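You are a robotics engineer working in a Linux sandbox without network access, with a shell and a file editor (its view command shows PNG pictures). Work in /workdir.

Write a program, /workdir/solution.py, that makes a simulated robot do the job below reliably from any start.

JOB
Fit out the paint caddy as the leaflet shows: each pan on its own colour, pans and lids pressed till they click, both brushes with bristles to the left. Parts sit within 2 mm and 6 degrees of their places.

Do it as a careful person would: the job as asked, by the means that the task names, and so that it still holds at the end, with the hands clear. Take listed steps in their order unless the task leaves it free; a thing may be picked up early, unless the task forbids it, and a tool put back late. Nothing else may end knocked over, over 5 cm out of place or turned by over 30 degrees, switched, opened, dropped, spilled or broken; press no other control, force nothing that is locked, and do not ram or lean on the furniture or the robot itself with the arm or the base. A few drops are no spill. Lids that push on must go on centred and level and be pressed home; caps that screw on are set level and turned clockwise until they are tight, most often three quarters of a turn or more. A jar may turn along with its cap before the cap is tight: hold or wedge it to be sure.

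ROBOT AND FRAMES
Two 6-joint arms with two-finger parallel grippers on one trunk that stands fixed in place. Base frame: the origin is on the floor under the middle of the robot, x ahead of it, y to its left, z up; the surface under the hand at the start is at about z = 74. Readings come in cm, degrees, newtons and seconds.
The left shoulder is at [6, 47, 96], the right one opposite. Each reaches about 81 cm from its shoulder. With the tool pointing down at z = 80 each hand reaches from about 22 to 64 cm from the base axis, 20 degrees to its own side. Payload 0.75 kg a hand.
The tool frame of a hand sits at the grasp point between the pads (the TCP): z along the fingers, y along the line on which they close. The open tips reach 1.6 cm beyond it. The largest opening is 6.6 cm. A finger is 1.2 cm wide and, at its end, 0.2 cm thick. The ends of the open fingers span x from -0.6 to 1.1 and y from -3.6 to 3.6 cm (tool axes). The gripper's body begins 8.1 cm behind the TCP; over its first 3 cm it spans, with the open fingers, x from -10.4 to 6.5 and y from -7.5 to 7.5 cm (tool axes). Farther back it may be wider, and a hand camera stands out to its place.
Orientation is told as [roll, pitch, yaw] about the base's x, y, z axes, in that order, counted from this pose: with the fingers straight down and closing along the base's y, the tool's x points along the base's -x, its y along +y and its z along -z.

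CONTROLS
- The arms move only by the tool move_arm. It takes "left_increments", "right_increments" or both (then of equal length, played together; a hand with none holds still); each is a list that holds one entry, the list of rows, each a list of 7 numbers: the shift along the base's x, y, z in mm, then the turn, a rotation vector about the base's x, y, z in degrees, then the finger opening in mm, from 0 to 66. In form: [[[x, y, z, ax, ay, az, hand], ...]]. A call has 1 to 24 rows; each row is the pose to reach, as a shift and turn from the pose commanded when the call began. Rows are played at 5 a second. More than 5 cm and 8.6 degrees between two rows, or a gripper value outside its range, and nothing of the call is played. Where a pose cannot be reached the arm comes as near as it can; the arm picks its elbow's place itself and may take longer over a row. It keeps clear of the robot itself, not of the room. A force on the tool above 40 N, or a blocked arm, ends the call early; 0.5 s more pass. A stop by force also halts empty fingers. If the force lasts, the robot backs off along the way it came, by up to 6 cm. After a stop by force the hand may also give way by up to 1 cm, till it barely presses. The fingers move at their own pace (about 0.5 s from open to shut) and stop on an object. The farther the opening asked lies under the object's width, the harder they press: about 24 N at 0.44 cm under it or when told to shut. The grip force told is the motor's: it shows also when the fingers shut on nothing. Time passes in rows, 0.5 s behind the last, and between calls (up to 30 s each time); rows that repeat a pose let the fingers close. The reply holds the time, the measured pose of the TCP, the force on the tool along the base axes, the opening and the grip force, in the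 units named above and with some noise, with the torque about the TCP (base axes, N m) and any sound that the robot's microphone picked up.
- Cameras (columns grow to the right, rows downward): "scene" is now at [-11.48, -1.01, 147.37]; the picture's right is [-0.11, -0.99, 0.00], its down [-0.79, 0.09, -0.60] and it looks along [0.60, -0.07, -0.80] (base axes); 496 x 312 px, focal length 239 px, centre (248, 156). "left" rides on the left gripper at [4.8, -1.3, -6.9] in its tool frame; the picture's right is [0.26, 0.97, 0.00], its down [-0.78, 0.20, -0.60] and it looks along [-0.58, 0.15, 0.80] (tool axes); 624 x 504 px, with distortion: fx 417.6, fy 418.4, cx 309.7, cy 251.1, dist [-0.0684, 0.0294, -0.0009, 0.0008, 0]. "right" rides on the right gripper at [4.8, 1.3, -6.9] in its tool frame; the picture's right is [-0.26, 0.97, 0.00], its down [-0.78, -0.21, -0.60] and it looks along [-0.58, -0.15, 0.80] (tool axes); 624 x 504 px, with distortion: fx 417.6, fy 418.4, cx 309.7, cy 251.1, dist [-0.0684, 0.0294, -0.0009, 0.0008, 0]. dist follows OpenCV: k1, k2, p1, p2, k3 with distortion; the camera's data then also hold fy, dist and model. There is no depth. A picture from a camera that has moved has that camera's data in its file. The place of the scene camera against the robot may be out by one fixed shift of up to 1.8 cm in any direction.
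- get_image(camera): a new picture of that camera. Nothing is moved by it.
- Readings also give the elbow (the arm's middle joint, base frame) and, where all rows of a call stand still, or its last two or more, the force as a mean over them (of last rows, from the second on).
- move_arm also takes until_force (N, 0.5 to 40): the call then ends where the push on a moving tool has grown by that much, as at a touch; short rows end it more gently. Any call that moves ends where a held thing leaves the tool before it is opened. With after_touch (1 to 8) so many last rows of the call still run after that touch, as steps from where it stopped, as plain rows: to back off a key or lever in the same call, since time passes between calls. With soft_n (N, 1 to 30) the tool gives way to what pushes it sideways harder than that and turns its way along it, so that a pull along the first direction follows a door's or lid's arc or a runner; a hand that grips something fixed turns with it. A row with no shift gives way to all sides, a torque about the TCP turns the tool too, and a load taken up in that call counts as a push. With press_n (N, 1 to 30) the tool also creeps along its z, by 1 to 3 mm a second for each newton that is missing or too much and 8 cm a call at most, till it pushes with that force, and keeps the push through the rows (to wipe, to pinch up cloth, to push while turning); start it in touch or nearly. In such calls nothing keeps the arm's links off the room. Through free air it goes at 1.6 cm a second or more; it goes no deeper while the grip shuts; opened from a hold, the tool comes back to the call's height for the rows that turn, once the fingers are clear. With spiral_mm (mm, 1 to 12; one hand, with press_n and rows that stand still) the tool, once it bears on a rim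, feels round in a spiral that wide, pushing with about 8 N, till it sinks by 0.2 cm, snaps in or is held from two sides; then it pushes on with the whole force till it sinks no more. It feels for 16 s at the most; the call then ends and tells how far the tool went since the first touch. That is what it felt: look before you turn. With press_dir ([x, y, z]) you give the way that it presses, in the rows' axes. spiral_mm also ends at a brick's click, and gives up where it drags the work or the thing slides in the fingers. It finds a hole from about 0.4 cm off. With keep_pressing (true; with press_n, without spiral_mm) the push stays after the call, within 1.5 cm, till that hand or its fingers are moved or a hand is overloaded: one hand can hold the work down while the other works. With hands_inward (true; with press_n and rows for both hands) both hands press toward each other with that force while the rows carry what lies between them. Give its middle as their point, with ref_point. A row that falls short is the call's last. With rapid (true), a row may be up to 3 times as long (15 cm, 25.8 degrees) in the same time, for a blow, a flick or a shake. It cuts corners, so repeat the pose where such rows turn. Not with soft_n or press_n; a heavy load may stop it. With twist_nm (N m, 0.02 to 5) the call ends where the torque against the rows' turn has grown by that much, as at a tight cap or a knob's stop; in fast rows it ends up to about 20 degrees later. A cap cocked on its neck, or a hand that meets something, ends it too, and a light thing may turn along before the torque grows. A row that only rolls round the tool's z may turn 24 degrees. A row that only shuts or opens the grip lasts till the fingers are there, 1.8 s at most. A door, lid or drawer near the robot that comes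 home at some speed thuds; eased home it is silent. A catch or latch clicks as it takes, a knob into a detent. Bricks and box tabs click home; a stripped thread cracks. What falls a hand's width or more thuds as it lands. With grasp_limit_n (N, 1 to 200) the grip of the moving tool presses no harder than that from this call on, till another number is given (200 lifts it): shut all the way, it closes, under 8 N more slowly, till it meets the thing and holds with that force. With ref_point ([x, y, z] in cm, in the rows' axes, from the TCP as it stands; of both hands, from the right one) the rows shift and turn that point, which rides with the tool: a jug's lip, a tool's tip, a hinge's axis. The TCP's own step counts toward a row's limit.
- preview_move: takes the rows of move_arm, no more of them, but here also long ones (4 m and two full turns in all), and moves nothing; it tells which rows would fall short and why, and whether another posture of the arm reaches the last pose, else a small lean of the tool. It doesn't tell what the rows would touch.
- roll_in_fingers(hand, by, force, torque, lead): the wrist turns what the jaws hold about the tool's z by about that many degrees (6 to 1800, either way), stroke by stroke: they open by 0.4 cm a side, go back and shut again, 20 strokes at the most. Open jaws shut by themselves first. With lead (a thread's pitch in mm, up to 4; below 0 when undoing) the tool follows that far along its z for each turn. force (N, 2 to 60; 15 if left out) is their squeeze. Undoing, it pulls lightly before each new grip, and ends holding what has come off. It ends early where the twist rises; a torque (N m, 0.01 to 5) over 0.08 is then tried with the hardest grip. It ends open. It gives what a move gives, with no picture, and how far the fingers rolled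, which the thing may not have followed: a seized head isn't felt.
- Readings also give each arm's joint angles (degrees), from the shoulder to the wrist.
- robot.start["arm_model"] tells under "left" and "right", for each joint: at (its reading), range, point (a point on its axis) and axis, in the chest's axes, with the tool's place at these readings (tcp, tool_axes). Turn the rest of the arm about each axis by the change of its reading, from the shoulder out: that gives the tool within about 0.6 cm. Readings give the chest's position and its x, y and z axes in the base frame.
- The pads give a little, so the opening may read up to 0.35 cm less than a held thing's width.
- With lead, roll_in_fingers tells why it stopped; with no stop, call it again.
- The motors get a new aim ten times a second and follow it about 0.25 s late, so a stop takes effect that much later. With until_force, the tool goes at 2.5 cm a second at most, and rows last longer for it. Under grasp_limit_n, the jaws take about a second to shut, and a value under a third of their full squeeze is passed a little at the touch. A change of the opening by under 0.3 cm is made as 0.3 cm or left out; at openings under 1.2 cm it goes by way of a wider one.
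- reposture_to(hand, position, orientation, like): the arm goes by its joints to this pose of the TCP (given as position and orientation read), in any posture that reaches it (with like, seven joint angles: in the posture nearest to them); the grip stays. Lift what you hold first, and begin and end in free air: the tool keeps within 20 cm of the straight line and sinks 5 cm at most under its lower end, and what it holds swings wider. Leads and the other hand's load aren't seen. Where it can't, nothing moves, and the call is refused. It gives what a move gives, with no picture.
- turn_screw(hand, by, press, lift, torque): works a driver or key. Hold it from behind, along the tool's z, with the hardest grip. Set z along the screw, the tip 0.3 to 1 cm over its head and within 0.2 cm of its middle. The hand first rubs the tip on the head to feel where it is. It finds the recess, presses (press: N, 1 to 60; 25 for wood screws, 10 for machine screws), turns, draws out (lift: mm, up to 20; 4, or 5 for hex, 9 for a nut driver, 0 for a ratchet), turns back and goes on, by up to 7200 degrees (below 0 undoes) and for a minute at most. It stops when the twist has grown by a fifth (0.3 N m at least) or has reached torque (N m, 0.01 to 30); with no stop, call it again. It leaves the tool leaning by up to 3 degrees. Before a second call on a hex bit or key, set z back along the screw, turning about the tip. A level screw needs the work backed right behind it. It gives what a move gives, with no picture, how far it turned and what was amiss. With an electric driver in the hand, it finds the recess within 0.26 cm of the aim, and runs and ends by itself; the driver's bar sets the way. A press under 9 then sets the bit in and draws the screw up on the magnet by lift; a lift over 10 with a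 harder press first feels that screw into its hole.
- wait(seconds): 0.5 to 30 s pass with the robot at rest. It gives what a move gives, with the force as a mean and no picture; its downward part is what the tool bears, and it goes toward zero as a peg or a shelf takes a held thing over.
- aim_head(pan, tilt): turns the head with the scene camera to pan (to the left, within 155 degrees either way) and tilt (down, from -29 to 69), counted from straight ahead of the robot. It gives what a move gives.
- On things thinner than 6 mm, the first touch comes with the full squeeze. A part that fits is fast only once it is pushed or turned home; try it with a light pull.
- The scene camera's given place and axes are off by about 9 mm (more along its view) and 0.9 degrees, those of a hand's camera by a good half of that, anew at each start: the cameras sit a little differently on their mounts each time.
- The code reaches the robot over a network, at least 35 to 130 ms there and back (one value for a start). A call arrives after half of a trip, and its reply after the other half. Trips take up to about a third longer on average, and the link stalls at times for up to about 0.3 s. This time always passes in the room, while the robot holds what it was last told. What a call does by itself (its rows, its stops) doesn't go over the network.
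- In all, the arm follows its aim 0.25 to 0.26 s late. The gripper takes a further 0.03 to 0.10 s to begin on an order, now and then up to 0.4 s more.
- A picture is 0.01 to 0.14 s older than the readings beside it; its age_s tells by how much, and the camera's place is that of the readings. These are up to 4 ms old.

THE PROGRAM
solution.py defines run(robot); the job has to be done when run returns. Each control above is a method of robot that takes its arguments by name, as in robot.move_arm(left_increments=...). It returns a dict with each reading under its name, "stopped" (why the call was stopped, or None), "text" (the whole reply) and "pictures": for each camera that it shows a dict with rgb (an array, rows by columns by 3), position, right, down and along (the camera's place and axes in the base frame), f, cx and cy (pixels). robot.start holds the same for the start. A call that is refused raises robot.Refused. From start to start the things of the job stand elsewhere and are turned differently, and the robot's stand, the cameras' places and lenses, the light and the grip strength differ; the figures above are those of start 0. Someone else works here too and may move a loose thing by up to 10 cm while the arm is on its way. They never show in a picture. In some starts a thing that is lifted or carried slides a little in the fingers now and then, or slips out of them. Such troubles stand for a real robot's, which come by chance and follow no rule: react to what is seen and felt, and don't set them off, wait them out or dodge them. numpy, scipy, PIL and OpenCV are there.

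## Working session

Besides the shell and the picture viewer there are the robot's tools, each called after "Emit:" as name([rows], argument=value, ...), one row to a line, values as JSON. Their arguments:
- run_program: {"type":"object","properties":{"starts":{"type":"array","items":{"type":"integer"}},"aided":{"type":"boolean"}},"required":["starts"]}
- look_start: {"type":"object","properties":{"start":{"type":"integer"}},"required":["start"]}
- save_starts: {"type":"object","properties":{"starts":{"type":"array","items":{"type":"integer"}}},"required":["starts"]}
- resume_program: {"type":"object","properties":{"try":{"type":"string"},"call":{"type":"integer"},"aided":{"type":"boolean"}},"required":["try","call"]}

Start 0 reads:
t: 0.0
left_position: [26.63, 11.32, 106.51]
left_orientation: [0.8, 0.4, -0.1]
left_wrist_force: [0.1, -0.1, -0.1]
left_ft_torque: [-0.02, -0.04, 0.02]
left_grip_width: 6.59
left_grasp_force: 0.1
left_joint angles: [60.0, 11.1, 0.0, 74.7, 0.0, 95.1, 59.8]
left_elbow: [11.8, 36.92, 124.3]
right_position: [33.58, -10.67, 100.52]
right_orientation: [-0.8, 0.6, 0.3]
right_wrist_force: [1.4, -0.3, -0.7]
right_ft_torque: [0.0, -0.01, 0.0]
right_grip_width: 6.59
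right_grasp_force: 0.0
right_joint angles: [52.8, 20.3, 0.0, 72.7, 0.0, 88.0, 52.5]
right_elbow: [15.71, -34.32, 122.1]
chest position: [-0.01, -0.0, 96.0]
chest axes: [[1.0, 0.0004, 0.0], [-0.0004, 1.0, 0.0], [0.0, 0.0, 1.0]]
head pan, tilt: [-6.2, 53.0]
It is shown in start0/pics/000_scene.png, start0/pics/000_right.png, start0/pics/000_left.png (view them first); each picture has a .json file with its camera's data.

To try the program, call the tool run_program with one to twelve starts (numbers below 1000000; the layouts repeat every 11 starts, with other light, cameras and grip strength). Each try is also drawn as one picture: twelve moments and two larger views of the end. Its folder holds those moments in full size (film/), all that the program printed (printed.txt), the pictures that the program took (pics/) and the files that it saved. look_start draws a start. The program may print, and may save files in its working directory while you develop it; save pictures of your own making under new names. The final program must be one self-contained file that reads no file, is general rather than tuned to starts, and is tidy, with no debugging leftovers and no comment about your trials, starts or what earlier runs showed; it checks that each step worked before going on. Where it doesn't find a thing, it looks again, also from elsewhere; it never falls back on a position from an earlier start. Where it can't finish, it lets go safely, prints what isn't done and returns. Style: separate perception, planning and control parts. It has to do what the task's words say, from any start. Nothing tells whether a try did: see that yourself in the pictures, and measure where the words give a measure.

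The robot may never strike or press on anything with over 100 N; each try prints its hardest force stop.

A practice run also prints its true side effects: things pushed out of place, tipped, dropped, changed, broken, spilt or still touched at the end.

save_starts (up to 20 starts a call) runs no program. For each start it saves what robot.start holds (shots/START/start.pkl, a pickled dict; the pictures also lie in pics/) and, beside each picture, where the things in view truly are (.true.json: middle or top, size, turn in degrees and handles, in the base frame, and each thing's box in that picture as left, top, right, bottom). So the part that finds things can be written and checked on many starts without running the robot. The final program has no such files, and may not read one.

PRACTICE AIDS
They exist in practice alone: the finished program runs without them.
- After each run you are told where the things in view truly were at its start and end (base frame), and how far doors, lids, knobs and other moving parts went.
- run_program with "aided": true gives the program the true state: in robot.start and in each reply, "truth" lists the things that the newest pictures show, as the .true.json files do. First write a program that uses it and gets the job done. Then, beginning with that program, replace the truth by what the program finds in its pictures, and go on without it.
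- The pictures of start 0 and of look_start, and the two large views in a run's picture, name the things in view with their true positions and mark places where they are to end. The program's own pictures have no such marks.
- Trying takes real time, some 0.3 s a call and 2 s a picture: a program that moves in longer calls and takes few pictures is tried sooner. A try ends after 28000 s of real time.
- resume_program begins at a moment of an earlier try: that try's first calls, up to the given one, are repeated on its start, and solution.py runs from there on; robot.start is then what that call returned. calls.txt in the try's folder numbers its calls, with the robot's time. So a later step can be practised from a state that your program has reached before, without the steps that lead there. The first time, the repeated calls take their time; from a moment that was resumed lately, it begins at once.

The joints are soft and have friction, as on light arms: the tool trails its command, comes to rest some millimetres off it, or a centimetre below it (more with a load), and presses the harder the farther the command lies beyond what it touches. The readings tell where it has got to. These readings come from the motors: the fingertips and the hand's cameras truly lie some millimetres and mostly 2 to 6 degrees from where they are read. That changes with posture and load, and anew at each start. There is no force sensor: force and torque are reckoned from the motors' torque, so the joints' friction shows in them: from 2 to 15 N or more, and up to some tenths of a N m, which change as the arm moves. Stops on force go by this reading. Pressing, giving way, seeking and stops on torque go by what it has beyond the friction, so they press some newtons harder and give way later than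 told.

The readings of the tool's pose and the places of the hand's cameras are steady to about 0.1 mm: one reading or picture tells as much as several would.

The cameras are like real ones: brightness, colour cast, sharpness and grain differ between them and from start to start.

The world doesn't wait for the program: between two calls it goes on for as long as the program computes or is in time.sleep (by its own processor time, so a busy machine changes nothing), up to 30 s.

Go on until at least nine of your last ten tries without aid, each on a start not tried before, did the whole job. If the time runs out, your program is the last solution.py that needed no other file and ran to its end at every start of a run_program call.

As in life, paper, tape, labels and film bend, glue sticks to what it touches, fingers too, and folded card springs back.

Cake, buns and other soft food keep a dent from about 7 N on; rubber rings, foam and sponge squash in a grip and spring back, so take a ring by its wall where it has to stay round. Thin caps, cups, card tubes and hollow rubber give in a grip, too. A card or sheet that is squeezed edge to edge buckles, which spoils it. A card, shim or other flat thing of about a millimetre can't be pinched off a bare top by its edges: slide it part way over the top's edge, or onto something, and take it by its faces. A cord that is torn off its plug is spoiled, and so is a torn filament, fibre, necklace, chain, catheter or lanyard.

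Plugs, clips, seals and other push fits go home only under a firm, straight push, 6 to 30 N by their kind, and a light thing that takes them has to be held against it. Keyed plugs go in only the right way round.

```bash
cd /workdir; ls -laR . | head -50; cat start0/pics/*.json; nproc; free -g; python3 -c "import cv2, scipy, numpy; print(cv2.__version__, scipy.__version__, numpy.__version__)"
```

```text
.:
total 16
drwxr-xr-x  4 agent agent 4096 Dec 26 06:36 .
drwxr-xr-x 22 root  root  4096 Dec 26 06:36 ..
drwxr-xr-x  2 agent agent 4096 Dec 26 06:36 pics
drwxr-xr-x  3 agent agent 4096 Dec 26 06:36 start0

./pics:
total 8
drwxr-xr-x 2 agent agent 4096 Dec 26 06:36 .
drwxr-xr-x 4 agent agent 4096 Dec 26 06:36 ..

./start0:
total 12
drwxr-xr-x 3 agent agent 4096 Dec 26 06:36 .
drwxr-xr-x 4 agent agent 4096 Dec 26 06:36 ..
drwxr-xr-x 2 agent agent 4096 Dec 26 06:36 pics

./start0/pics:
total 1064
drwxr-xr-x 2 agent agent   4096 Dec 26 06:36 .
drwxr-xr-x 3 agent agent   4096 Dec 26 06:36 ..
-rw-r--r-- 1 agent agent    273 Jan  1  1970 000_left.json
-rw-r--r-- 1 agent agent 479386 Jan  1  1970 000_left.png
-rw-r--r-- 1 agent agent    273 Jan  1  1970 000_right.json
-rw-r--r-- 1 agent agent 370197 Jan  1  1970 000_right.png
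-rw-r--r-- 1 agent agent    196 Jan  1  1970 000_scene.json
-rw-r--r-- 1 agent agent 211144 Jan  1  1970 000_scene.png
{"position": [21.83, 10.03, 113.51], "right": [-0.2547, 0.967, 0.0148], "down": [0.7816, 0.1968, 0.592], "along": [0.5695, 0.1624, -0.8058], "f": 417.6, "cx": 309.7, "cy": 251.1, "fy": 418.4, "dist": [-0.0684, 0.0294, -0.0009, 0.0008, 0], "model": "radial", "age_s": 0.101}{"position": [28.89, -9.3, 107.53], "right": [0.2504, 0.968, -0.0174], "down": [0.784, -0.1922, 0.5902], "along": [0.5681, -0.1614, -0.807], "f": 417.6, "cx": 309.7, "cy": 251.1, "fy": 418.4, "dist": [-0.0684, 0.0294, -0.0009, 0.0008, 0], "model": "radial", "age_s": 0.098}{"position": [-11.48, -1.01, 147.37], "right": [-0.108, -0.9942, 0.0], "down": [-0.7937, 0.0862, -0.6022], "along": [0.5987, -0.065, -0.7983], "f": 238.7, "cx": 248.0, "cy": 156.0, "age_s": 0.102}2
               total        used        free      shared  buff/cache   available
Mem:               3           0           3           0           0           3
Swap:              0           0           0
4.12.0 1.16.1 2.3.5
```

View /workdir/start0/pics/000_scene.png

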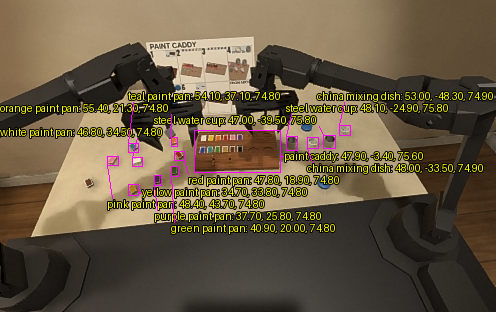

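View /workdir/start0/pics/000_right.png

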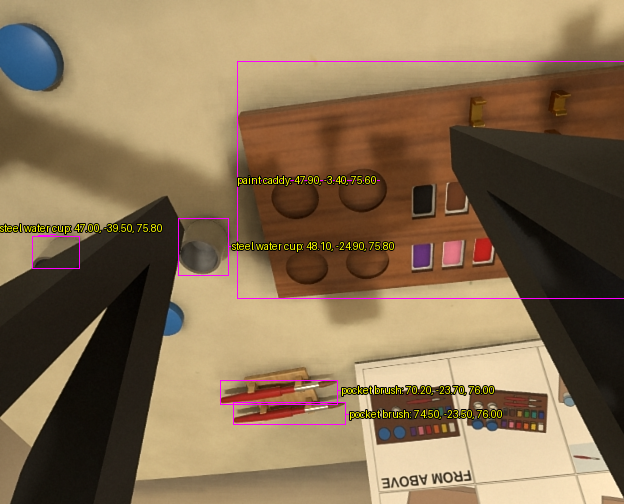

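View /workdir/start0/pics/000_left.png

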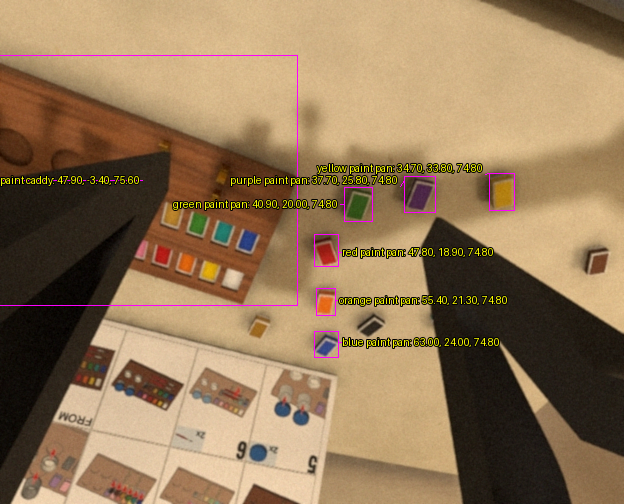

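Emit:
save_starts(starts=[0,1,2,3,4,5,6,7,8,9,10])

```text
shots/0: start.pkl, pics/000_scene.true.json, pics/000_right.true.json, pics/000_left.true.json
shots/1: start.pkl, pics/000_scene.true.json, pics/000_right.true.json, pics/000_left.true.json
shots/2: start.pkl, pics/000_scene.true.json, pics/000_right.true.json, pics/000_left.true.json
shots/3: start.pkl, pics/000_scene.true.json, pics/000_right.true.json, pics/000_left.true.json
shots/4: start.pkl, pics/000_scene.true.json, pics/000_right.true.json, pics/000_left.true.json
shots/5: start.pkl, pics/000_scene.true.json, pics/000_right.true.json, pics/000_left.true.json
shots/6: start.pkl, pics/000_scene.true.json, pics/000_right.true.json, pics/000_left.true.json
shots/7: start.pkl, pics/000_scene.true.json, pics/000_right.true.json, pics/000_left.true.json
shots/8: start.pkl, pics/000_scene.true.json, pics/000_right.true.json, pics/000_left.true.json
shots/9: start.pkl, pics/000_scene.true.json, pics/000_right.true.json, pics/000_left.true.json
shots/10: start.pkl, pics/000_scene.true.json, pics/000_right.true.json, pics/000_left.true.json
```

Emit:
look_start(start=1)

```text
t: 0.0
left_position: [38.12, 16.89, 98.12]
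left_orientation: [0.6, 0.6, -0.2]
left_wrist_force: [-0.4, 0.4, 0.1]
left_ft_torque: [0.02, 0.01, -0.02]
left_grip_width: 6.6
left_grasp_force: 0.1
left_joint angles: [43.1, 17.5, 0.0, 81.5, 0.0, 81.9, 42.9]
left_elbow: [16.73, 36.9, 122.81]
right_position: [32.7, -13.33, 100.97]
right_orientation: [-0.6, 0.3, 0.1]
right_wrist_force: [-0.9, -0.2, -0.6]
right_ft_torque: [0.01, 0.01, 0.03]
right_grip_width: 6.6
right_grasp_force: 0.0
right_joint angles: [51.6, 14.6, 0.0, 80.3, -0.1, 85.8, 51.5]
right_elbow: [14.32, -36.5, 123.49]
chest position: [-0.0, -0.01, 96.0]
chest axes: [[1.0, 0.0, 0.0], [0.0, 1.0, 0.0], [0.0, 0.0, 1.0]]
head pan, tilt: [-10.2, 53.7]
pictures: runs/002_start1/pics/000_scene.png, runs/002_start1/pics/000_right.png, runs/002_start1/pics/000_left.png
```

```bash
cd /workdir; ls -R shots/0 runs; for f in shots/0/pics/*.true.json; do echo $f; cat $f; echo; done; python3 -c "
import pickle
s=pickle.load(open('shots/0/start.pkl','rb'))
for k,v in s.items():
    if k=='pictures':
        for c,p in v.items(): print(c,{a:(b.shape if a=='rgb' else b) for a,b in p.items()})
    else: print(k,':',v)
"
```

```text
runs:
002_start1

runs/002_start1:
pics

runs/002_start1/pics:
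000_left.json
000_left.png
000_right.json
000_right.png
000_scene.json
000_scene.png

shots/0:
pics
start.pkl

shots/0/pics:
000_left.json
000_left.png
000_left.true.json
000_right.json
000_right.png
000_right.true.json
000_scene.json
000_scene.png
000_scene.true.json
shots/0/pics/000_left.true.json
{"time_s": 0.0, "things": [{"name": "paint caddy", "centre": [47.9, -3.4, 75.6], "size": [31.2, 18.5, 3.2], "yaw": -95.0, "tilt": 0, "foot_top_z": [74.0, 77.1], "box": [-8, 55, 297, 305]}, {"name": "steel water cup", "centre": [47.0, -39.5, 75.8], "size": [4.0, 4.0, 3.6], "yaw": -2.0, "tilt": 0, "foot_top_z": [74.0, 77.6]}, {"name": "china mixing dish", "centre": [48.0, -33.5, 74.9], "size": [4.0, 4.0, 1.8], "yaw": 165.0, "tilt": 0, "foot_top_z": [74.0, 75.8]}, {"name": "pocket brush", "centre": [70.2, -23.7, 76.0], "size": [1.2, 1.2, 15.0], "yaw": -178.0, "tilt": 90, "foot_top_z": [75.4, 76.6]}, {"name": "steel water cup", "centre": [48.1, -24.9, 75.8], "size": [4.0, 4.0, 3.6], "yaw": 90.0, "tilt": 0, "foot_top_z": [74.0, 77.6]}, {"name": "china mixing dish", "centre": [53.0, -48.3, 74.9], "size": [4.0, 4.0, 1.8], "yaw": 135.0, "tilt": 0, "foot_top_z": [74.0, 75.8]}, {"name": "pocket brush", "centre": [74.5, -23.5, 76.0], "size": [1.2, 1.2, 15.0], "yaw": -178.0, "tilt": 90, "foot_top_z": [75.4, 76.6]}, {"name": "white paint pan", "centre": [46.8, 34.5, 74.8], "size": [2.0, 3.2, 1.6], "yaw": -165.0, "tilt": 0, "foot_top_z": [74.0, 75.5]}, {"name": "yellow paint pan", "centre": [34.7, 33.8, 74.8], "size": [2.0, 3.2, 1.6], "yaw": 124.0, "tilt": 0, "foot_top_z": [74.0, 75.5], "box": [489, 173, 514, 210]}, {"name": "orange paint pan", "centre": [55.4, 21.3, 74.8], "size": [2.0, 3.2, 1.6], "yaw": -80.0, "tilt": 0, "foot_top_z": [74.0, 75.5], "box": [316, 288, 335, 315]}, {"name":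 "red paint pan", "centre": [47.8, 18.9, 74.8], "size": [2.0, 3.2, 1.6], "yaw": 125.0, "tilt": 0, "foot_top_z": [74.0, 75.5], "box": [314, 234, 338, 266]}, {"name": "pink paint pan", "centre": [48.4, 43.7, 74.8], "size": [2.0, 3.2, 1.6], "yaw": -109.0, "tilt": 0, "foot_top_z": [74.0, 75.5]}, {"name": "purple paint pan", "centre": [37.7, 25.8, 74.8], "size": [2.0, 3.2, 1.6], "yaw": 96.0, "tilt": 0, "foot_top_z": [74.0, 75.5], "box": [404, 176, 435, 212]}, {"name": "blue paint pan", "centre": [63.0, 24.0, 74.8], "size": [2.0, 3.2, 1.6], "yaw": -102.0, "tilt": 0, "foot_top_z": [74.0, 75.5], "box": [314, 331, 338, 357]}, {"name": "teal paint pan", "centre": [54.1, 37.1, 74.8], "size": [2.0, 3.2, 1.6], "yaw": 131.0, "tilt": 0, "foot_top_z": [74.0, 75.5]}, {"name": "green paint pan", "centre": [40.9, 20.0, 74.8], "size": [2.0, 3.2, 1.6], "yaw": -86.0, "tilt": 0, "foot_top_z": [74.0, 75.5], "box": [344, 187, 372, 221]}]}
shots/0/pics/000_right.true.json
{"time_s": 0.0, "things": [{"name": "paint caddy", "centre": [47.9, -3.4, 75.6], "size": [31.2, 18.5, 3.2], "yaw": -95.0, "tilt": 0, "foot_top_z": [74.0, 77.1], "box": [237, 61, 628, 298]}, {"name": "steel water cup", "centre": [47.0, -39.5, 75.8], "size": [4.0, 4.0, 3.6], "yaw": -2.0, "tilt": 0, "foot_top_z": [74.0, 77.6], "box": [32, 236, 79, 268]}, {"name": "china mixing dish", "centre": [48.0, -33.5, 74.9], "size": [4.0, 4.0, 1.8], "yaw": 165.0, "tilt": 0, "foot_top_z": [74.0, 75.8]}, {"name": "pocket brush", "centre": [70.2, -23.7, 76.0], "size": [1.2, 1.2, 15.0], "yaw": -178.0, "tilt": 90, "foot_top_z": [75.4, 76.6], "box": [220, 380, 337, 404]}, {"name": "steel water cup", "centre": [48.1, -24.9, 75.8], "size": [4.0, 4.0, 3.6], "yaw": 90.0, "tilt": 0, "foot_top_z": [74.0, 77.6], "box": [178, 218, 228, 275]}, {"name": "china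 mixing dish", "centre": [53.0, -48.3, 74.9], "size": [4.0, 4.0, 1.8], "yaw": 135.0, "tilt": 0, "foot_top_z": [74.0, 75.8]}, {"name": "pocket brush", "centre": [74.5, -23.5, 76.0], "size": [1.2, 1.2, 15.0], "yaw": -178.0, "tilt": 90, "foot_top_z": [75.4, 76.6], "box": [233, 402, 345, 424]}, {"name": "white paint pan", "centre": [46.8, 34.5, 74.8], "size": [2.0, 3.2, 1.6], "yaw": -165.0, "tilt": 0, "foot_top_z": [74.0, 75.5]}, {"name": "yellow paint pan", "centre": [34.7, 33.8, 74.8], "size": [2.0, 3.2, 1.6], "yaw": 124.0, "tilt": 0, "foot_top_z": [74.0, 75.5]}, {"name": "orange paint pan", "centre": [55.4, 21.3, 74.8], "size": [2.0, 3.2, 1.6], "yaw": -80.0, "tilt": 0, "foot_top_z": [74.0, 75.5]}, {"name": "red paint pan", "centre": [47.8, 18.9, 74.8], "size": [2.0, 3.2, 1.6], "yaw": 125.0, "tilt": 0, "foot_top_z": [74.0, 75.5]}, {"name": "pink paint pan", "centre": [48.4, 43.7, 74.8], "size": [2.0, 3.2, 1.6], "yaw": -109.0, "tilt": 0, "foot_top_z": [74.0, 75.5]}, {"name": "purple paint pan", "centre": [37.7, 25.8, 74.8], "size": [2.0, 3.2, 1.6], "yaw": 96.0, "tilt": 0, "foot_top_z": [74.0, 75.5]}, {"name": "blue paint pan", "centre": [63.0, 24.0, 74.8], "size": [2.0, 3.2, 1.6], "yaw": -102.0, "tilt": 0, "foot_top_z": [74.0, 75.5]}, {"name": "teal paint pan", "centre": [54.1, 37.1, 74.8], "size": [2.0, 3.2, 1.6], "yaw": 131.0, "tilt": 0, "foot_top_z": [74.0, 75.5]}, {"name": "green paint pan", "centre": [40.9, 20.0, 74.8], "size": [2.0, 3.2, 1.6], "yaw": -86.0, "tilt": 0, "foot_top_z": [74.0, 75.5]}]}
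shots/0/pics/000_scene.true.json
{"time_s": 0.0, "things": [{"name": "paint caddy", "centre": [47.9, -3.4, 75.6], "size": [31.2, 18.5, 3.2], "yaw": -95.0, "tilt": 0, "foot_top_z": [74.0, 77.1], "box": [194, 130, 280, 172]}, {"name": "steel water cup", "centre": [47.0, -39.5, 75.8], "size": [4.0, 4.0, 3.6], "yaw": -2.0, "tilt": 0, "foot_top_z": [74.0, 77.6], "box": [323, 135, 335, 148]}, {"name": "china mixing dish", "centre": [48.0, -33.5, 74.9], "size": [4.0, 4.0, 1.8], "yaw": 165.0, "tilt": 0, "foot_top_z": [74.0, 75.8], "box": [307, 137, 318, 148]}, {"name": "pocket brush", "centre": [70.2, -23.7, 76.0], "size": [1.2, 1.2, 15.0], "yaw": -178.0, "tilt": 90, "foot_top_z": [75.4, 76.6]}, {"name": "steel water cup", "centre": [48.1, -24.9, 75.8], "size": [4.0, 4.0, 3.6], "yaw": 90.0, "tilt": 0, "foot_top_z": [74.0, 77.6], "box": [286, 136, 297, 150]}, {"name": "china mixing dish", "centre": [53.0, -48.3, 74.9], "size": [4.0, 4.0, 1.8], "yaw": 135.0, "tilt": 0, "foot_top_z": [74.0, 75.8], "box": [339, 125, 350, 135]}, {"name": "pocket brush", "centre": [74.5, -23.5, 76.0], "size": [1.2, 1.2, 15.0], "yaw": -178.0, "tilt": 90, "foot_top_z": [75.4, 76.6]}, {"name": "white paint pan", "centre": [46.8, 34.5, 74.8], "size": [2.0, 3.2, 1.6], "yaw": -165.0, "tilt": 0, "foot_top_z": [74.0, 75.5], "box": [132, 157, 142, 166]}, {"name": "yellow paint pan", "centre": [34.7, 33.8, 74.8], "size": [2.0, 3.2, 1.6], "yaw": 124.0, "tilt": 0, "foot_top_z": [74.0, 75.5], "box": [128, 184, 138, 195]}, {"name": "orange paint pan", "centre": [55.4, 21.3, 74.8], "size": [2.0, 3.2, 1.6], "yaw": -80.0, "tilt": 0, "foot_top_z": [74.0, 75.5], "box": [171, 137, 177, 146]}, {"name": "red paint pan", "centre": [47.8, 18.9, 74.8], "size": [2.0, 3.2, 1.6], "yaw": 125.0, "tilt": 0, "foot_top_z": [74.0, 75.5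], "box": [174, 151, 184, 160]}, {"name": "pink paint pan", "centre": [48.4, 43.7, 74.8], "size": [2.0, 3.2, 1.6], "yaw": -109.0, "tilt": 0, "foot_top_z": [74.0, 75.5], "box": [107, 156, 118, 165]}, {"name": "purple paint pan", "centre": [37.7, 25.8, 74.8], "size": [2.0, 3.2, 1.6], "yaw": 96.0, "tilt": 0, "foot_top_z": [74.0, 75.5], "box": [154, 175, 161, 185]}, {"name": "blue paint pan", "centre": [63.0, 24.0, 74.8], "size": [2.0, 3.2, 1.6], "yaw": -102.0, "tilt": 0, "foot_top_z": [74.0, 75.5]}, {"name": "teal paint pan", "centre": [54.1, 37.1, 74.8], "size": [2.0, 3.2, 1.6], "yaw": 131.0, "tilt": 0, "foot_top_z": [74.0, 75.5], "box": [128, 143, 138, 152]}, {"name": "green paint pan", "centre": [40.9, 20.0, 74.8], "size": [2.0, 3.2, 1.6], "yaw": -86.0, "tilt": 0, "foot_top_z": [74.0, 75.5], "box": [171, 166, 178, 176]}]}
stopped : None
text : t: 0.0
left_position: [26.63, 11.32, 106.51]
left_orientation: [0.8, 0.4, -0.1]
left_wrist_force: [0.1, -0.1, -0.1]
left_ft_torque: [-0.02, -0.04, 0.02]
left_grip_width: 6.59
left_grasp_force: 0.1
left_joint angles: [60.0, 11.1, 0.0, 74.7, 0.0, 95.1, 59.8]
left_elbow: [11.8, 36.92, 124.3]
right_position: [33.58, -10.67, 100.52]
right_orientation: [-0.8, 0.6, 0.3]
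right_wrist_force: [1.4, -0.3, -0.7]
right_ft_torque: [0.0, -0.01, 0.0]
right_grip_width: 6.59
right_grasp_force: 0.0
right_joint angles: [52.8, 20.3, 0.0, 72.7, 0.0, 88.0, 52.5]
right_elbow: [15.71, -34.32, 122.1]
chest position: [-0.01, -0.0, 96.0]
chest axes: [[1.0, 0.0004, 0.0], [-0.0004, 1.0, 0.0], [0.0, 0.0, 1.0]]
head pan, tilt: [-6.2, 53.0]
t : 0.0
left_position : [26.63, 11.32, 106.51]
left_orientation : [0.8, 0.4, -0.1]
left_wrist_force : [0.1, -0.1, -0.1]
left_ft_torque : [-0.02, -0.04, 0.02]
left_grip_width : 6.59
left_grasp_force : 0.1
left_joint angles : [60.0, 11.1, 0.0, 74.7, 0.0, 95.1, 59.8]
left_elbow : [11.8, 36.92, 124.3]
right_position : [33.58, -10.67, 100.52]
right_orientation : [-0.8, 0.6, 0.3]
right_wrist_force : [1.4, -0.3, -0.7]
right_ft_torque : [0.0, -0.01, 0.0]
right_grip_width : 6.59
right_grasp_force : 0.0
right_joint angles : [52.8, 20.3, 0.0, 72.7, 0.0, 88.0, 52.5]
right_elbow : [15.71, -34.32, 122.1]
chest position : [-0.01, -0.0, 96.0]
chest axes : [[1.0, 0.0004, 0.0], [-0.0004, 1.0, 0.0], [0.0, 0.0, 1.0]]
head pan, tilt : [-6.2, 53.0]
scene {'position': array([-11.48,  -1.01, 147.37]), 'right': array([-0.108 , -0.9942,  0.    ]), 'down': array([-0.7937,  0.0862, -0.6022]), 'along': array([ 0.5987, -0.065 , -0.7983]), 'f': 238.7, 'cx': 248.0, 'cy': 156.0, 'age_s': 0.102, 'rgb': (312, 496, 3)}
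right {'position': array([ 28.89,  -9.3 , 107.53]), 'right': array([ 0.2504,  0.968 , -0.0174]), 'down': array([ 0.784 , -0.1922,  0.5902]), 'along': array([ 0.5681, -0.1614, -0.807 ]), 'f': 417.6, 'cx': 309.7, 'cy': 251.1, 'fy': 418.4, 'dist': array([-0.0684,  0.0294, -0.0009,  0.0008,  0.    ]), 'model': 'radial', 'age_s': 0.098, 'rgb': (504, 624, 3)}
left {'position': array([ 21.83,  10.03, 113.51]), 'right': array([-0.2547,  0.967 ,  0.0148]), 'down': array([0.7816, 0.1968, 0.592 ]), 'along': array([ 0.5695,  0.1624, -0.8058]), 'f': 417.6, 'cx': 309.7, 'cy': 251.1, 'fy': 418.4, 'dist': array([-0.0684,  0.0294, -0.0009,  0.0008,  0.    ]), 'model': 'radial', 'age_s': 0.101, 'rgb': (504, 624, 3)}
arm_model : {'left': {'at': [59.98, 11.14, 0.0, 74.69, -0.01, 95.13, 59.78], 'range': [[-175.0, 175.0], [-104.0, 70.0], [0.0, 0.0], [2.0, 178.0], [-175.0, 175.0], [-105.0, 126.0], [-175.0, 175.0]], 'point': [[6.0, 47.0, -4.81], [6.0, 47.0, 0.0], [6.0, 47.0, 0.0], [11.82, 36.92, 28.28], [21.8, 19.65, 29.74], [26.79, 11.02, 30.47], [26.71, 11.17, 19.99]], 'axis': [[0.0, 0.0, -1.0], [0.8658, 0.5003, 0.0], [0.0, 0.0, 0.0], [0.8658, 0.5003, 0.0], [-0.499, 0.8636, -0.0727], [0.8658, 0.5003, 0.0001], [0.0083, -0.0145, 0.9999]], 'slides': [False, False, False, False, False, False, False], 'tcp': [26.63, 11.31, 10.49], 'tool_axes': [[-1.0, 0.0026, 0.0075], [0.0028, 0.9999, 0.0145], [-0.0075, 0.0145, -0.9999]]}, 'right': {'at': [52.78, 20.31, 0.0, 72.69, 0.04, 87.99, 52.49], 'range': [[-175.0, 175.0], [-104.0, 70.0], [0.0, 0.0], [2.0, 178.0], [-175.0, 175.0], [-105.0, 126.0], [-175.0, 175.0]], 'point': [[6.0, -47.0, -4.8], [6.0, -47.0, 0.0], [6.0, -47.0, 0.0], [15.68, -34.26, 26.07], [27.76, -18.36, 25.02], [33.8, -10.41, 24.5], [33.68, -10.54, 14.03]], 'axis': [[0.0, 0.0, 1.0], [-0.7963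, 0.6049, 0.0], [0.0, 0.0, 0.0], [-0.7963, 0.6049, 0.0], [0.604, 0.7952, -0.0523], [-0.7963, 0.6049, 0.0008], [-0.0111, -0.0133, -0.9999]], 'slides': [False, False, False, False, False, False, False], 'tcp': [33.58, -10.67, 4.53], 'tool_axes': [[-0.9999, -0.0042, 0.0103], [-0.0043, 0.9999, -0.0133], [-0.0103, -0.0133, -0.9999]]}}
```

View /workdir/runs/002_start1/pics/000_scene.png

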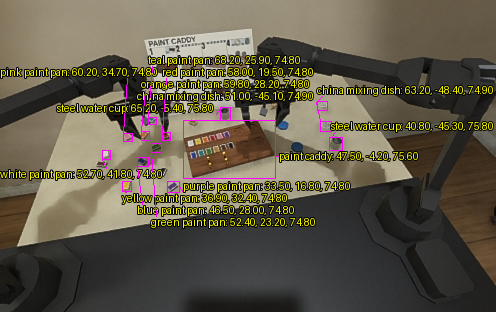

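```bash
cd /workdir; mkdir -p tmp; cat > tmp/mont.py <<'E'
import pickle, cv2, numpy as np
ims=[]
for s in range(11):
    d=pickle.load(open(f'shots/{s}/start.pkl','rb'))
    im=d['pictures']['scene']['rgb'][20:250,30:460]
    im=cv2.resize(im,None,fx=2,fy=2,interpolation=cv2.INTER_CUBIC)
    cv2.putText(im,str(s),(10,30),0,1,(255,255,0),2)
    ims.append(im)
ims.append(ims[0]*0)
for k in range(2):
    m=np.vstack([np.hstack(ims[k*6+i*2:k*6+i*2+2]) for i in range(3)])
    cv2.imwrite(f'tmp/m{k}.png',m[:,:,::-1])
E
python3 tmp/mont.py; python3 - <<'E'
import json
for s in range(11):
    th={}
    for c in ['scene','left','right']:
        for t in json.load(open(f'/workdir/shots/{s}/pics/000_{c}.true.json'))['things']:
            th[(t['name'],tuple(t['centre']))]=t
    print(s)
    for k,t in th.items(): print('   ',t['name'],t['centre'],t['size'],t['yaw'],t['tilt'],t['foot_top_z'], {a:b for a,b in t.items() if a not in ('name','centre','size','yaw','tilt','foot_top_z','box')})
E
```

```text
0
    paint caddy [47.9, -3.4, 75.6] [31.2, 18.5, 3.2] -95.0 0 [74.0, 77.1] {}
    steel water cup [47.0, -39.5, 75.8] [4.0, 4.0, 3.6] -2.0 0 [74.0, 77.6] {}
    china mixing dish [48.0, -33.5, 74.9] [4.0, 4.0, 1.8] 165.0 0 [74.0, 75.8] {}
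    pocket brush [70.2, -23.7, 76.0] [1.2, 1.2, 15.0] -178.0 90 [75.4, 76.6] {}
    steel water cup [48.1, -24.9, 75.8] [4.0, 4.0, 3.6] 90.0 0 [74.0, 77.6] {}
    china mixing dish [53.0, -48.3, 74.9] [4.0, 4.0, 1.8] 135.0 0 [74.0, 75.8] {}
    pocket brush [74.5, -23.5, 76.0] [1.2, 1.2, 15.0] -178.0 90 [75.4, 76.6] {}
    white paint pan [46.8, 34.5, 74.8] [2.0, 3.2, 1.6] -165.0 0 [74.0, 75.5] {}
    yellow paint pan [34.7, 33.8, 74.8] [2.0, 3.2, 1.6] 124.0 0 [74.0, 75.5] {}
    orange paint pan [55.4, 21.3, 74.8] [2.0, 3.2, 1.6] -80.0 0 [74.0, 75.5] {}
    red paint pan [47.8, 18.9, 74.8] [2.0, 3.2, 1.6] 125.0 0 [74.0, 75.5] {}
    pink paint pan [48.4, 43.7, 74.8] [2.0, 3.2, 1.6] -109.0 0 [74.0, 75.5] {}
    purple paint pan [37.7, 25.8, 74.8] [2.0, 3.2, 1.6] 96.0 0 [74.0, 75.5] {}
    blue paint pan [63.0, 24.0, 74.8] [2.0, 3.2, 1.6] -102.0 0 [74.0, 75.5] {}
    teal paint pan [54.1, 37.1, 74.8] [2.0, 3.2, 1.6] 131.0 0 [74.0, 75.5] {}
    green paint pan [40.9, 20.0, 74.8] [2.0, 3.2, 1.6] -86.0 0 [74.0, 75.5] {}
1
    paint caddy [47.5, -4.2, 75.6] [31.2, 18.5, 3.2] -82.0 0 [74.0, 77.1] {}
    steel water cup [65.2, -5.4, 75.8] [4.0, 4.0, 3.6] 20.0 0 [74.0, 77.6] {}
    china mixing dish [51.0, -45.1, 74.9] [4.0, 4.0, 1.8] 88.0 0 [74.0, 75.8] {}
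    pocket brush [66.8, -31.8, 76.0] [1.2, 1.2, 15.0] -158.0 90 [75.4, 76.6] {}
    steel water cup [40.8, -45.3, 75.8] [4.0, 4.0, 3.6] -96.0 0 [74.0, 77.6] {}
    china mixing dish [63.2, -48.4, 74.9] [4.0, 4.0, 1.8] -156.0 0 [74.0, 75.8] {}
    pocket brush [70.9, -30.0, 76.0] [1.2, 1.2, 15.0] -158.0 90 [75.4, 76.6] {}
    white paint pan [52.7, 41.8, 74.8] [2.0, 3.2, 1.6] -75.0 0 [74.0, 75.5] {}
    yellow paint pan [36.9, 32.4, 74.8] [2.0, 3.2, 1.6] 85.0 0 [74.0, 75.5] {}
    orange paint pan [59.8, 28.2, 74.8] [2.0, 3.2, 1.6] -119.0 0 [74.0, 75.5] {}
    red paint pan [58.0, 19.5, 74.8] [2.0, 3.2, 1.6] -74.0 0 [74.0, 75.5] {}
    pink paint pan [60.2, 34.7, 74.8] [2.0, 3.2, 1.6] -60.0 0 [74.0, 75.5] {}
    purple paint pan [33.5, 16.8, 74.8] [2.0, 3.2, 1.6] 35.0 0 [74.0, 75.5] {}
    blue paint pan [46.5, 28.0, 74.8] [2.0, 3.2, 1.6] 141.0 0 [74.0, 75.5] {}
    teal paint pan [68.2, 25.9, 74.8] [2.0, 3.2, 1.6] 145.0 0 [74.0, 75.5] {}
    green paint pan [52.4, 23.2, 74.8] [2.0, 3.2, 1.6] -156.0 0 [74.0, 75.5] {}
2
    paint caddy [56.9, 8.0, 75.6] [31.2, 18.5, 3.2] -88.0 0 [74.0, 77.1] {}
    steel water cup [38.5, 9.4, 75.8] [4.0, 4.0, 3.6] -60.0 0 [74.0, 77.6] {}
    china mixing dish [37.1, -34.2, 74.9] [4.0, 4.0, 1.8] 136.0 0 [74.0, 75.8] {}
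    pocket brush [63.7, -23.0, 76.0] [1.2, 1.2, 15.0] -168.0 90 [75.4, 76.6] {}
    steel water cup [53.5, -27.0, 75.8] [4.0, 4.0, 3.6] -173.0 0 [74.0, 77.6] {}
    china mixing dish [39.9, -12.5, 74.9] [4.0, 4.0, 1.8] -137.0 0 [74.0, 75.8] {}
    pocket brush [68.0, -22.0, 76.0] [1.2, 1.2, 15.0] -168.0 90 [75.4, 76.6] {}
    white paint pan [51.0, 40.9, 74.8] [2.0, 3.2, 1.6] -142.0 0 [74.0, 75.5] {}
    yellow paint pan [31.5, 32.2, 74.8] [2.0, 3.2, 1.6] -125.0 0 [74.0, 75.5] {}
    orange paint pan [67.5, 32.6, 74.8] [2.0, 3.2, 1.6] -11.0 0 [74.0, 75.5] {}
    red paint pan [55.5, 29.8, 74.8] [2.0, 3.2, 1.6] 36.0 0 [74.0, 75.5] {}
    pink paint pan [63.9, 52.8, 74.8] [2.0, 3.2, 1.6] -67.0 0 [74.0, 75.5] {}
    purple paint pan [39.5, 19.5, 74.8] [2.0, 3.2, 1.6] -28.0 0 [74.0, 75.5] {}
    blue paint pan [57.8, 36.5, 74.8] [2.0, 3.2, 1.6] 71.0 0 [74.0, 75.5] {}
    teal paint pan [69.8, 41.0, 74.8] [2.0, 3.2, 1.6] 167.0 0 [74.0, 75.5] {}
    green paint pan [41.6, 32.6, 74.8] [2.0, 3.2, 1.6] 165.0 0 [74.0, 75.5] {}
3
    paint caddy [45.3, 10.9, 75.6] [31.2, 18.5, 3.2] 35.0 0 [74.0, 77.1] {}
    steel water cup [47.5, -21.4, 75.8] [4.0, 4.0, 3.6] 13.0 0 [74.0, 77.6] {}
    china mixing dish [58.8, -32.5, 74.9] [4.0, 4.0, 1.8] 148.0 0 [74.0, 75.8] {}
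    pocket brush [67.6, -14.2, 76.0] [1.2, 1.2, 15.0] 149.0 90 [75.4, 76.6] {}
    steel water cup [36.8, -25.4, 75.8] [4.0, 4.0, 3.6] -4.0 0 [74.0, 77.6] {}
    china mixing dish [30.5, -25.3, 74.9] [4.0, 4.0, 1.8] 157.0 0 [74.0, 75.8] {}
    pocket brush [71.4, -16.4, 76.0] [1.2, 1.2, 15.0] 149.0 90 [75.4, 76.6] {}
    white paint pan [54.9, 53.5, 74.8] [2.0, 3.2, 1.6] -126.0 0 [74.0, 75.5] {}
    yellow paint pan [37.0, 41.2, 74.8] [2.0, 3.2, 1.6] -53.0 0 [74.0, 75.5] {}
    orange paint pan [68.4, 40.6, 74.8] [2.0, 3.2, 1.6] 175.0 0 [74.0, 75.5] {}
    red paint pan [47.4, 34.2, 74.8] [2.0, 3.2, 1.6] 3.0 0 [74.0, 75.5] {}
    pink paint pan [72.3, 47.4, 74.8] [2.0, 3.2, 1.6] -71.0 0 [74.0, 75.5] {}
    purple paint pan [32.3, 30.6, 74.8] [2.0, 3.2, 1.6] 5.0 0 [74.0, 75.5] {}
    blue paint pan [53.5, 34.9, 74.8] [2.0, 3.2, 1.6] 144.0 0 [74.0, 75.5] {}
    teal paint pan [55.7, 41.2, 74.8] [2.0, 3.2, 1.6] -141.0 0 [74.0, 75.5] {}
    green paint pan [40.8, 36.0, 74.8] [2.0, 3.2, 1.6] 53.0 0 [74.0, 75.5] {}
4
    paint caddy [55.0, 6.6, 75.6] [31.2, 18.5, 3.2] -144.0 0 [74.0, 77.1] {}
    steel water cup [35.9, -16.9, 75.8] [4.0, 4.0, 3.6] 168.0 0 [74.0, 77.6] {}
    china mixing dish [61.2, -25.5, 74.9] [4.0, 4.0, 1.8] 18.0 0 [74.0, 75.8] {}
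    pocket brush [67.5, -19.3, 76.0] [1.2, 1.2, 15.0] 174.0 90 [75.4, 76.6] {}
    steel water cup [62.2, -13.9, 75.8] [4.0, 4.0, 3.6] 2.0 0 [74.0, 77.6] {}
    china mixing dish [61.6, -40.9, 74.9] [4.0, 4.0, 1.8] 108.0 0 [74.0, 75.8] {}
    pocket brush [71.9, -19.7, 76.0] [1.2, 1.2, 15.0] 174.0 90 [75.4, 76.6] {}
    white paint pan [48.0, 59.9, 74.8] [2.0, 3.2, 1.6] 67.0 0 [74.0, 75.5] {}
    yellow paint pan [38.0, 29.9, 74.8] [2.0, 3.2, 1.6] -73.0 0 [74.0, 75.5] {}
    orange paint pan [67.1, 38.3, 74.8] [2.0, 3.2, 1.6] -25.0 0 [74.0, 75.5] {}
    red paint pan [55.2, 28.8, 74.8] [2.0, 3.2, 1.6] 7.0 0 [74.0, 75.5] {}
    pink paint pan [46.9, 45.0, 74.8] [2.0, 3.2, 1.6] -108.0 0 [74.0, 75.5] {}
    purple paint pan [46.5, 25.8, 74.8] [2.0, 3.2, 1.6] 94.0 0 [74.0, 75.5] {}
    blue paint pan [60.9, 32.6, 74.8] [2.0, 3.2, 1.6] 113.0 0 [74.0, 75.5] {}
    teal paint pan [73.7, 45.5, 74.8] [2.0, 3.2, 1.6] -55.0 0 [74.0, 75.5] {}
    green paint pan [44.7, 33.3, 74.8] [2.0, 3.2, 1.6] -110.0 0 [74.0, 75.5] {}
5
    paint caddy [47.8, 2.4, 75.6] [31.2, 18.5, 3.2] -1.0 0 [74.0, 77.1] {}
    steel water cup [36.8, -34.2, 75.8] [4.0, 4.0, 3.6] -126.0 0 [74.0, 77.6] {}
    china mixing dish [46.1, -41.6, 74.9] [4.0, 4.0, 1.8] -141.0 0 [74.0, 75.8] {}
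    pocket brush [66.4, -34.7, 76.0] [1.2, 1.2, 15.0] -176.0 90 [75.4, 76.6] {}
    steel water cup [42.9, -12.2, 75.8] [4.0, 4.0, 3.6] -103.0 0 [74.0, 77.6] {}
    china mixing dish [68.3, -21.6, 74.9] [4.0, 4.0, 1.8] -25.0 0 [74.0, 75.8] {}
    pocket brush [70.7, -34.3, 76.0] [1.2, 1.2, 15.0] -176.0 90 [75.4, 76.6] {}
    white paint pan [47.4, 31.2, 74.8] [2.0, 3.2, 1.6] -138.0 0 [74.0, 75.5] {}
    orange paint pan [45.0, 16.8, 74.8] [2.0, 3.2, 1.6] 138.0 0 [74.0, 75.5] {}
    red paint pan [51.1, 17.3, 74.8] [2.0, 3.2, 1.6] -114.0 0 [74.0, 75.5] {}
    pink paint pan [62.9, 37.5, 74.8] [2.0, 3.2, 1.6] -37.0 0 [74.0, 75.5] {}
    purple paint pan [27.7, 7.7, 74.8] [2.0, 3.2, 1.6] -100.0 0 [74.0, 75.5] {}
    blue paint pan [49.3, 25.3, 74.8] [2.0, 3.2, 1.6] -86.0 0 [74.0, 75.5] {}
    teal paint pan [51.3, 36.9, 74.8] [2.0, 3.2, 1.6] -107.0 0 [74.0, 75.5] {}
    green paint pan [35.6, 22.5, 74.8] [2.0, 3.2, 1.6] 70.0 0 [74.0, 75.5] {}
    gold paint pan [57.6, 24.6, 74.8] [2.0, 3.2, 1.6] -78.0 0 [74.0, 75.5] {}
6
    paint caddy [55.3, 1.1, 75.6] [31.2, 18.5, 3.2] -6.0 0 [74.0, 77.1] {}
    steel water cup [67.1, -38.9, 75.8] [4.0, 4.0, 3.6] 162.0 0 [74.0, 77.6] {}
    china mixing dish [66.2, -26.3, 74.9] [4.0, 4.0, 1.8] 137.0 0 [74.0, 75.8] {}
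    pocket brush [72.0, -26.3, 76.0] [1.2, 1.2, 15.0] 177.0 90 [75.4, 76.6] {}
    steel water cup [56.1, -18.6, 75.8] [4.0, 4.0, 3.6] 78.0 0 [74.0, 77.6] {}
    china mixing dish [64.1, -48.1, 74.9] [4.0, 4.0, 1.8] -113.0 0 [74.0, 75.8] {}
    pocket brush [76.4, -26.5, 76.0] [1.2, 1.2, 15.0] 177.0 90 [75.4, 76.6] {}
    white paint pan [43.5, 47.1, 74.8] [2.0, 3.2, 1.6] 145.0 0 [74.0, 75.5] {}
    yellow paint pan [32.9, 33.0, 74.8] [2.0, 3.2, 1.6] -106.0 0 [74.0, 75.5] {}
    orange paint pan [53.6, 30.4, 74.8] [2.0, 3.2, 1.6] -123.0 0 [74.0, 75.5] {}
    red paint pan [59.4, 18.9, 74.8] [2.0, 3.2, 1.6] 108.0 0 [74.0, 75.5] {}
    pink paint pan [62.9, 45.7, 74.8] [2.0, 3.2, 1.6] 74.0 0 [74.0, 75.5] {}
    purple paint pan [32.1, 12.6, 74.8] [2.0, 3.2, 1.6] 28.0 0 [74.0, 75.5] {}
    blue paint pan [53.9, 21.5, 74.8] [2.0, 3.2, 1.6] 94.0 0 [74.0, 75.5] {}
    teal paint pan [63.8, 27.3, 74.8] [2.0, 3.2, 1.6] 139.0 0 [74.0, 75.5] {}
    green paint pan [39.1, 24.6, 74.8] [2.0, 3.2, 1.6] 71.0 0 [74.0, 75.5] {}
7
    paint caddy [55.1, -8.7, 75.6] [31.2, 18.5, 3.2] 91.0 0 [74.0, 77.1] {}
    steel water cup [70.2, -23.7, 75.8] [4.0, 4.0, 3.6] 44.0 0 [74.0, 77.6] {}
    china mixing dish [34.1, -37.4, 74.9] [4.0, 4.0, 1.8] 84.0 0 [74.0, 75.8] {}
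    pocket brush [61.1, -37.0, 76.0] [1.2, 1.2, 15.0] 176.0 90 [75.4, 76.6] {}
    steel water cup [32.9, -11.6, 75.8] [4.0, 4.0, 3.6] -121.0 0 [74.0, 77.6] {}
    china mixing dish [72.2, -54.4, 74.9] [4.0, 4.0, 1.8] -156.0 0 [74.0, 75.8] {}
    pocket brush [65.5, -37.2, 76.0] [1.2, 1.2, 15.0] 176.0 90 [75.4, 76.6] {}
    white paint pan [53.3, 33.0, 74.8] [2.0, 3.2, 1.6] -120.0 0 [74.0, 75.5] {}
    yellow paint pan [44.9, 28.5, 74.8] [2.0, 3.2, 1.6] -60.0 0 [74.0, 75.5] {}
    orange paint pan [63.2, 25.2, 74.8] [2.0, 3.2, 1.6] -9.0 0 [74.0, 75.5] {}
    red paint pan [51.7, 12.4, 74.8] [2.0, 3.2, 1.6] -102.0 0 [74.0, 75.5] {}
    pink paint pan [61.4, 33.0, 74.8] [2.0, 3.2, 1.6] -48.0 0 [74.0, 75.5] {}
    purple paint pan [41.6, 10.5, 74.8] [2.0, 3.2, 1.6] 91.0 0 [74.0, 75.5] {}
    blue paint pan [57.7, 18.8, 74.8] [2.0, 3.2, 1.6] -104.0 0 [74.0, 75.5] {}
    teal paint pan [72.5, 29.0, 74.8] [2.0, 3.2, 1.6] 168.0 0 [74.0, 75.5] {}
    green paint pan [45.6, 16.4, 74.8] [2.0, 3.2, 1.6] 173.0 0 [74.0, 75.5] {}
8
    paint caddy [60.4, 2.0, 75.6] [31.2, 18.5, 3.2] -88.0 0 [74.0, 77.1] {}
    steel water cup [41.3, -19.9, 75.8] [4.0, 4.0, 3.6] 157.0 0 [74.0, 77.6] {}
    china mixing dish [52.3, -21.1, 74.9] [4.0, 4.0, 1.8] 46.0 0 [74.0, 75.8] {}
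    pocket brush [70.1, -30.9, 76.0] [1.2, 1.2, 15.0] -178.0 90 [75.4, 76.6] {}
    steel water cup [43.0, -8.5, 75.8] [4.0, 4.0, 3.6] 121.0 0 [74.0, 77.6] {}
    china mixing dish [41.0, -29.6, 74.9] [4.0, 4.0, 1.8] -77.0 0 [74.0, 75.8] {}
    pocket brush [74.5, -30.7, 76.0] [1.2, 1.2, 15.0] -178.0 90 [75.4, 76.6] {}
    white paint pan [48.8, 42.8, 74.8] [2.0, 3.2, 1.6] 46.0 0 [74.0, 75.5] {}
    yellow paint pan [42.1, 33.9, 74.8] [2.0, 3.2, 1.6] 111.0 0 [74.0, 75.5] {}
    orange paint pan [59.6, 29.0, 74.8] [2.0, 3.2, 1.6] 102.0 0 [74.0, 75.5] {}
    red paint pan [46.2, 14.4, 74.8] [2.0, 3.2, 1.6] -139.0 0 [74.0, 75.5] {}
    purple paint pan [37.1, 23.0, 74.8] [2.0, 3.2, 1.6] -134.0 0 [74.0, 75.5] {}
    blue paint pan [47.7, 23.1, 74.8] [2.0, 3.2, 1.6] -171.0 0 [74.0, 75.5] {}
    teal paint pan [66.3, 39.6, 74.8] [2.0, 3.2, 1.6] -112.0 0 [74.0, 75.5] {}
    green paint pan [52.6, 22.9, 74.8] [2.0, 3.2, 1.6] -106.0 0 [74.0, 75.5] {}
    gold paint pan [66.2, 26.6, 74.8] [2.0, 3.2, 1.6] 158.0 0 [74.0, 75.5] {}
9
    paint caddy [43.9, -6.1, 75.6] [31.2, 18.5, 3.2] 5.0 0 [74.0, 77.1] {}
    steel water cup [41.8, -47.2, 75.8] [4.0, 4.0, 3.6] -104.0 0 [74.0, 77.6] {}
    china mixing dish [34.3, -41.7, 74.9] [4.0, 4.0, 1.8] 108.0 0 [74.0, 75.8] {}
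    pocket brush [64.4, -33.0, 76.0] [1.2, 1.2, 15.0] 156.0 90 [75.4, 76.6] {}
    steel water cup [51.6, -33.1, 75.8] [4.0, 4.0, 3.6] -165.0 0 [74.0, 77.6] {}
    china mixing dish [31.5, -28.7, 74.9] [4.0, 4.0, 1.8] -88.0 0 [74.0, 75.8] {}
    pocket brush [68.5, -34.7, 76.0] [1.2, 1.2, 15.0] 156.0 90 [75.4, 76.6] {}
    white paint pan [45.9, 39.9, 74.8] [2.0, 3.2, 1.6] 176.0 0 [74.0, 75.5] {}
    yellow paint pan [29.8, 27.1, 74.8] [2.0, 3.2, 1.6] -109.0 0 [74.0, 75.5] {}
    orange paint pan [55.6, 22.0, 74.8] [2.0, 3.2, 1.6] 152.0 0 [74.0, 75.5] {}
    red paint pan [43.7, 9.3, 74.8] [2.0, 3.2, 1.6] 23.0 0 [74.0, 75.5] {}
    pink paint pan [52.6, 40.2, 74.8] [2.0, 3.2, 1.6] -37.0 0 [74.0, 75.5] {}
    purple paint pan [49.2, 15.7, 74.8] [2.0, 3.2, 1.6] 163.0 0 [74.0, 75.5] {}
    blue paint pan [40.2, 16.8, 74.8] [2.0, 3.2, 1.6] 0.0 0 [74.0, 75.5] {}
    teal paint pan [66.6, 32.6, 74.8] [2.0, 3.2, 1.6] 106.0 0 [74.0, 75.5] {}
    green paint pan [43.4, 27.2, 74.8] [2.0, 3.2, 1.6] 5.0 0 [74.0, 75.5] {}
10
    paint caddy [51.3, -2.5, 75.6] [31.2, 18.5, 3.2] -2.0 0 [74.0, 77.1] {}
    steel water cup [41.4, -35.2, 75.8] [4.0, 4.0, 3.6] -26.0 0 [74.0, 77.6] {}
    china mixing dish [28.3, -28.6, 74.9] [4.0, 4.0, 1.8] 115.0 0 [74.0, 75.8] {}
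    pocket brush [61.0, -35.0, 76.0] [1.2, 1.2, 15.0] -172.0 90 [75.4, 76.6] {}
    steel water cup [66.7, -20.1, 75.8] [4.0, 4.0, 3.6] 33.0 0 [74.0, 77.6] {}
    china mixing dish [75.0, -36.1, 74.9] [4.0, 4.0, 1.8] -142.0 0 [74.0, 75.8] {}
    pocket brush [65.3, -34.3, 76.0] [1.2, 1.2, 15.0] -172.0 90 [75.4, 76.6] {}
    white paint pan [53.2, 48.4, 74.8] [2.0, 3.2, 1.6] -40.0 0 [74.0, 75.5] {}
    yellow paint pan [34.3, 32.1, 74.8] [2.0, 3.2, 1.6] 162.0 0 [74.0, 75.5] {}
    orange paint pan [57.1, 30.5, 74.8] [2.0, 3.2, 1.6] -132.0 0 [74.0, 75.5] {}
    red paint pan [55.6, 12.4, 74.8] [2.0, 3.2, 1.6] -79.0 0 [74.0, 75.5] {}
    pink paint pan [56.2, 40.4, 74.8] [2.0, 3.2, 1.6] 120.0 0 [74.0, 75.5] {}
    purple paint pan [41.6, 18.6, 74.8] [2.0, 3.2, 1.6] 22.0 0 [74.0, 75.5] {}
    blue paint pan [51.0, 25.1, 74.8] [2.0, 3.2, 1.6] -29.0 0 [74.0, 75.5] {}
    teal paint pan [74.1, 27.9, 74.8] [2.0, 3.2, 1.6] -62.0 0 [74.0, 75.5] {}
    green paint pan [36.0, 14.8, 74.8] [2.0, 3.2, 1.6] -43.0 0 [74.0, 75.5] {}
```

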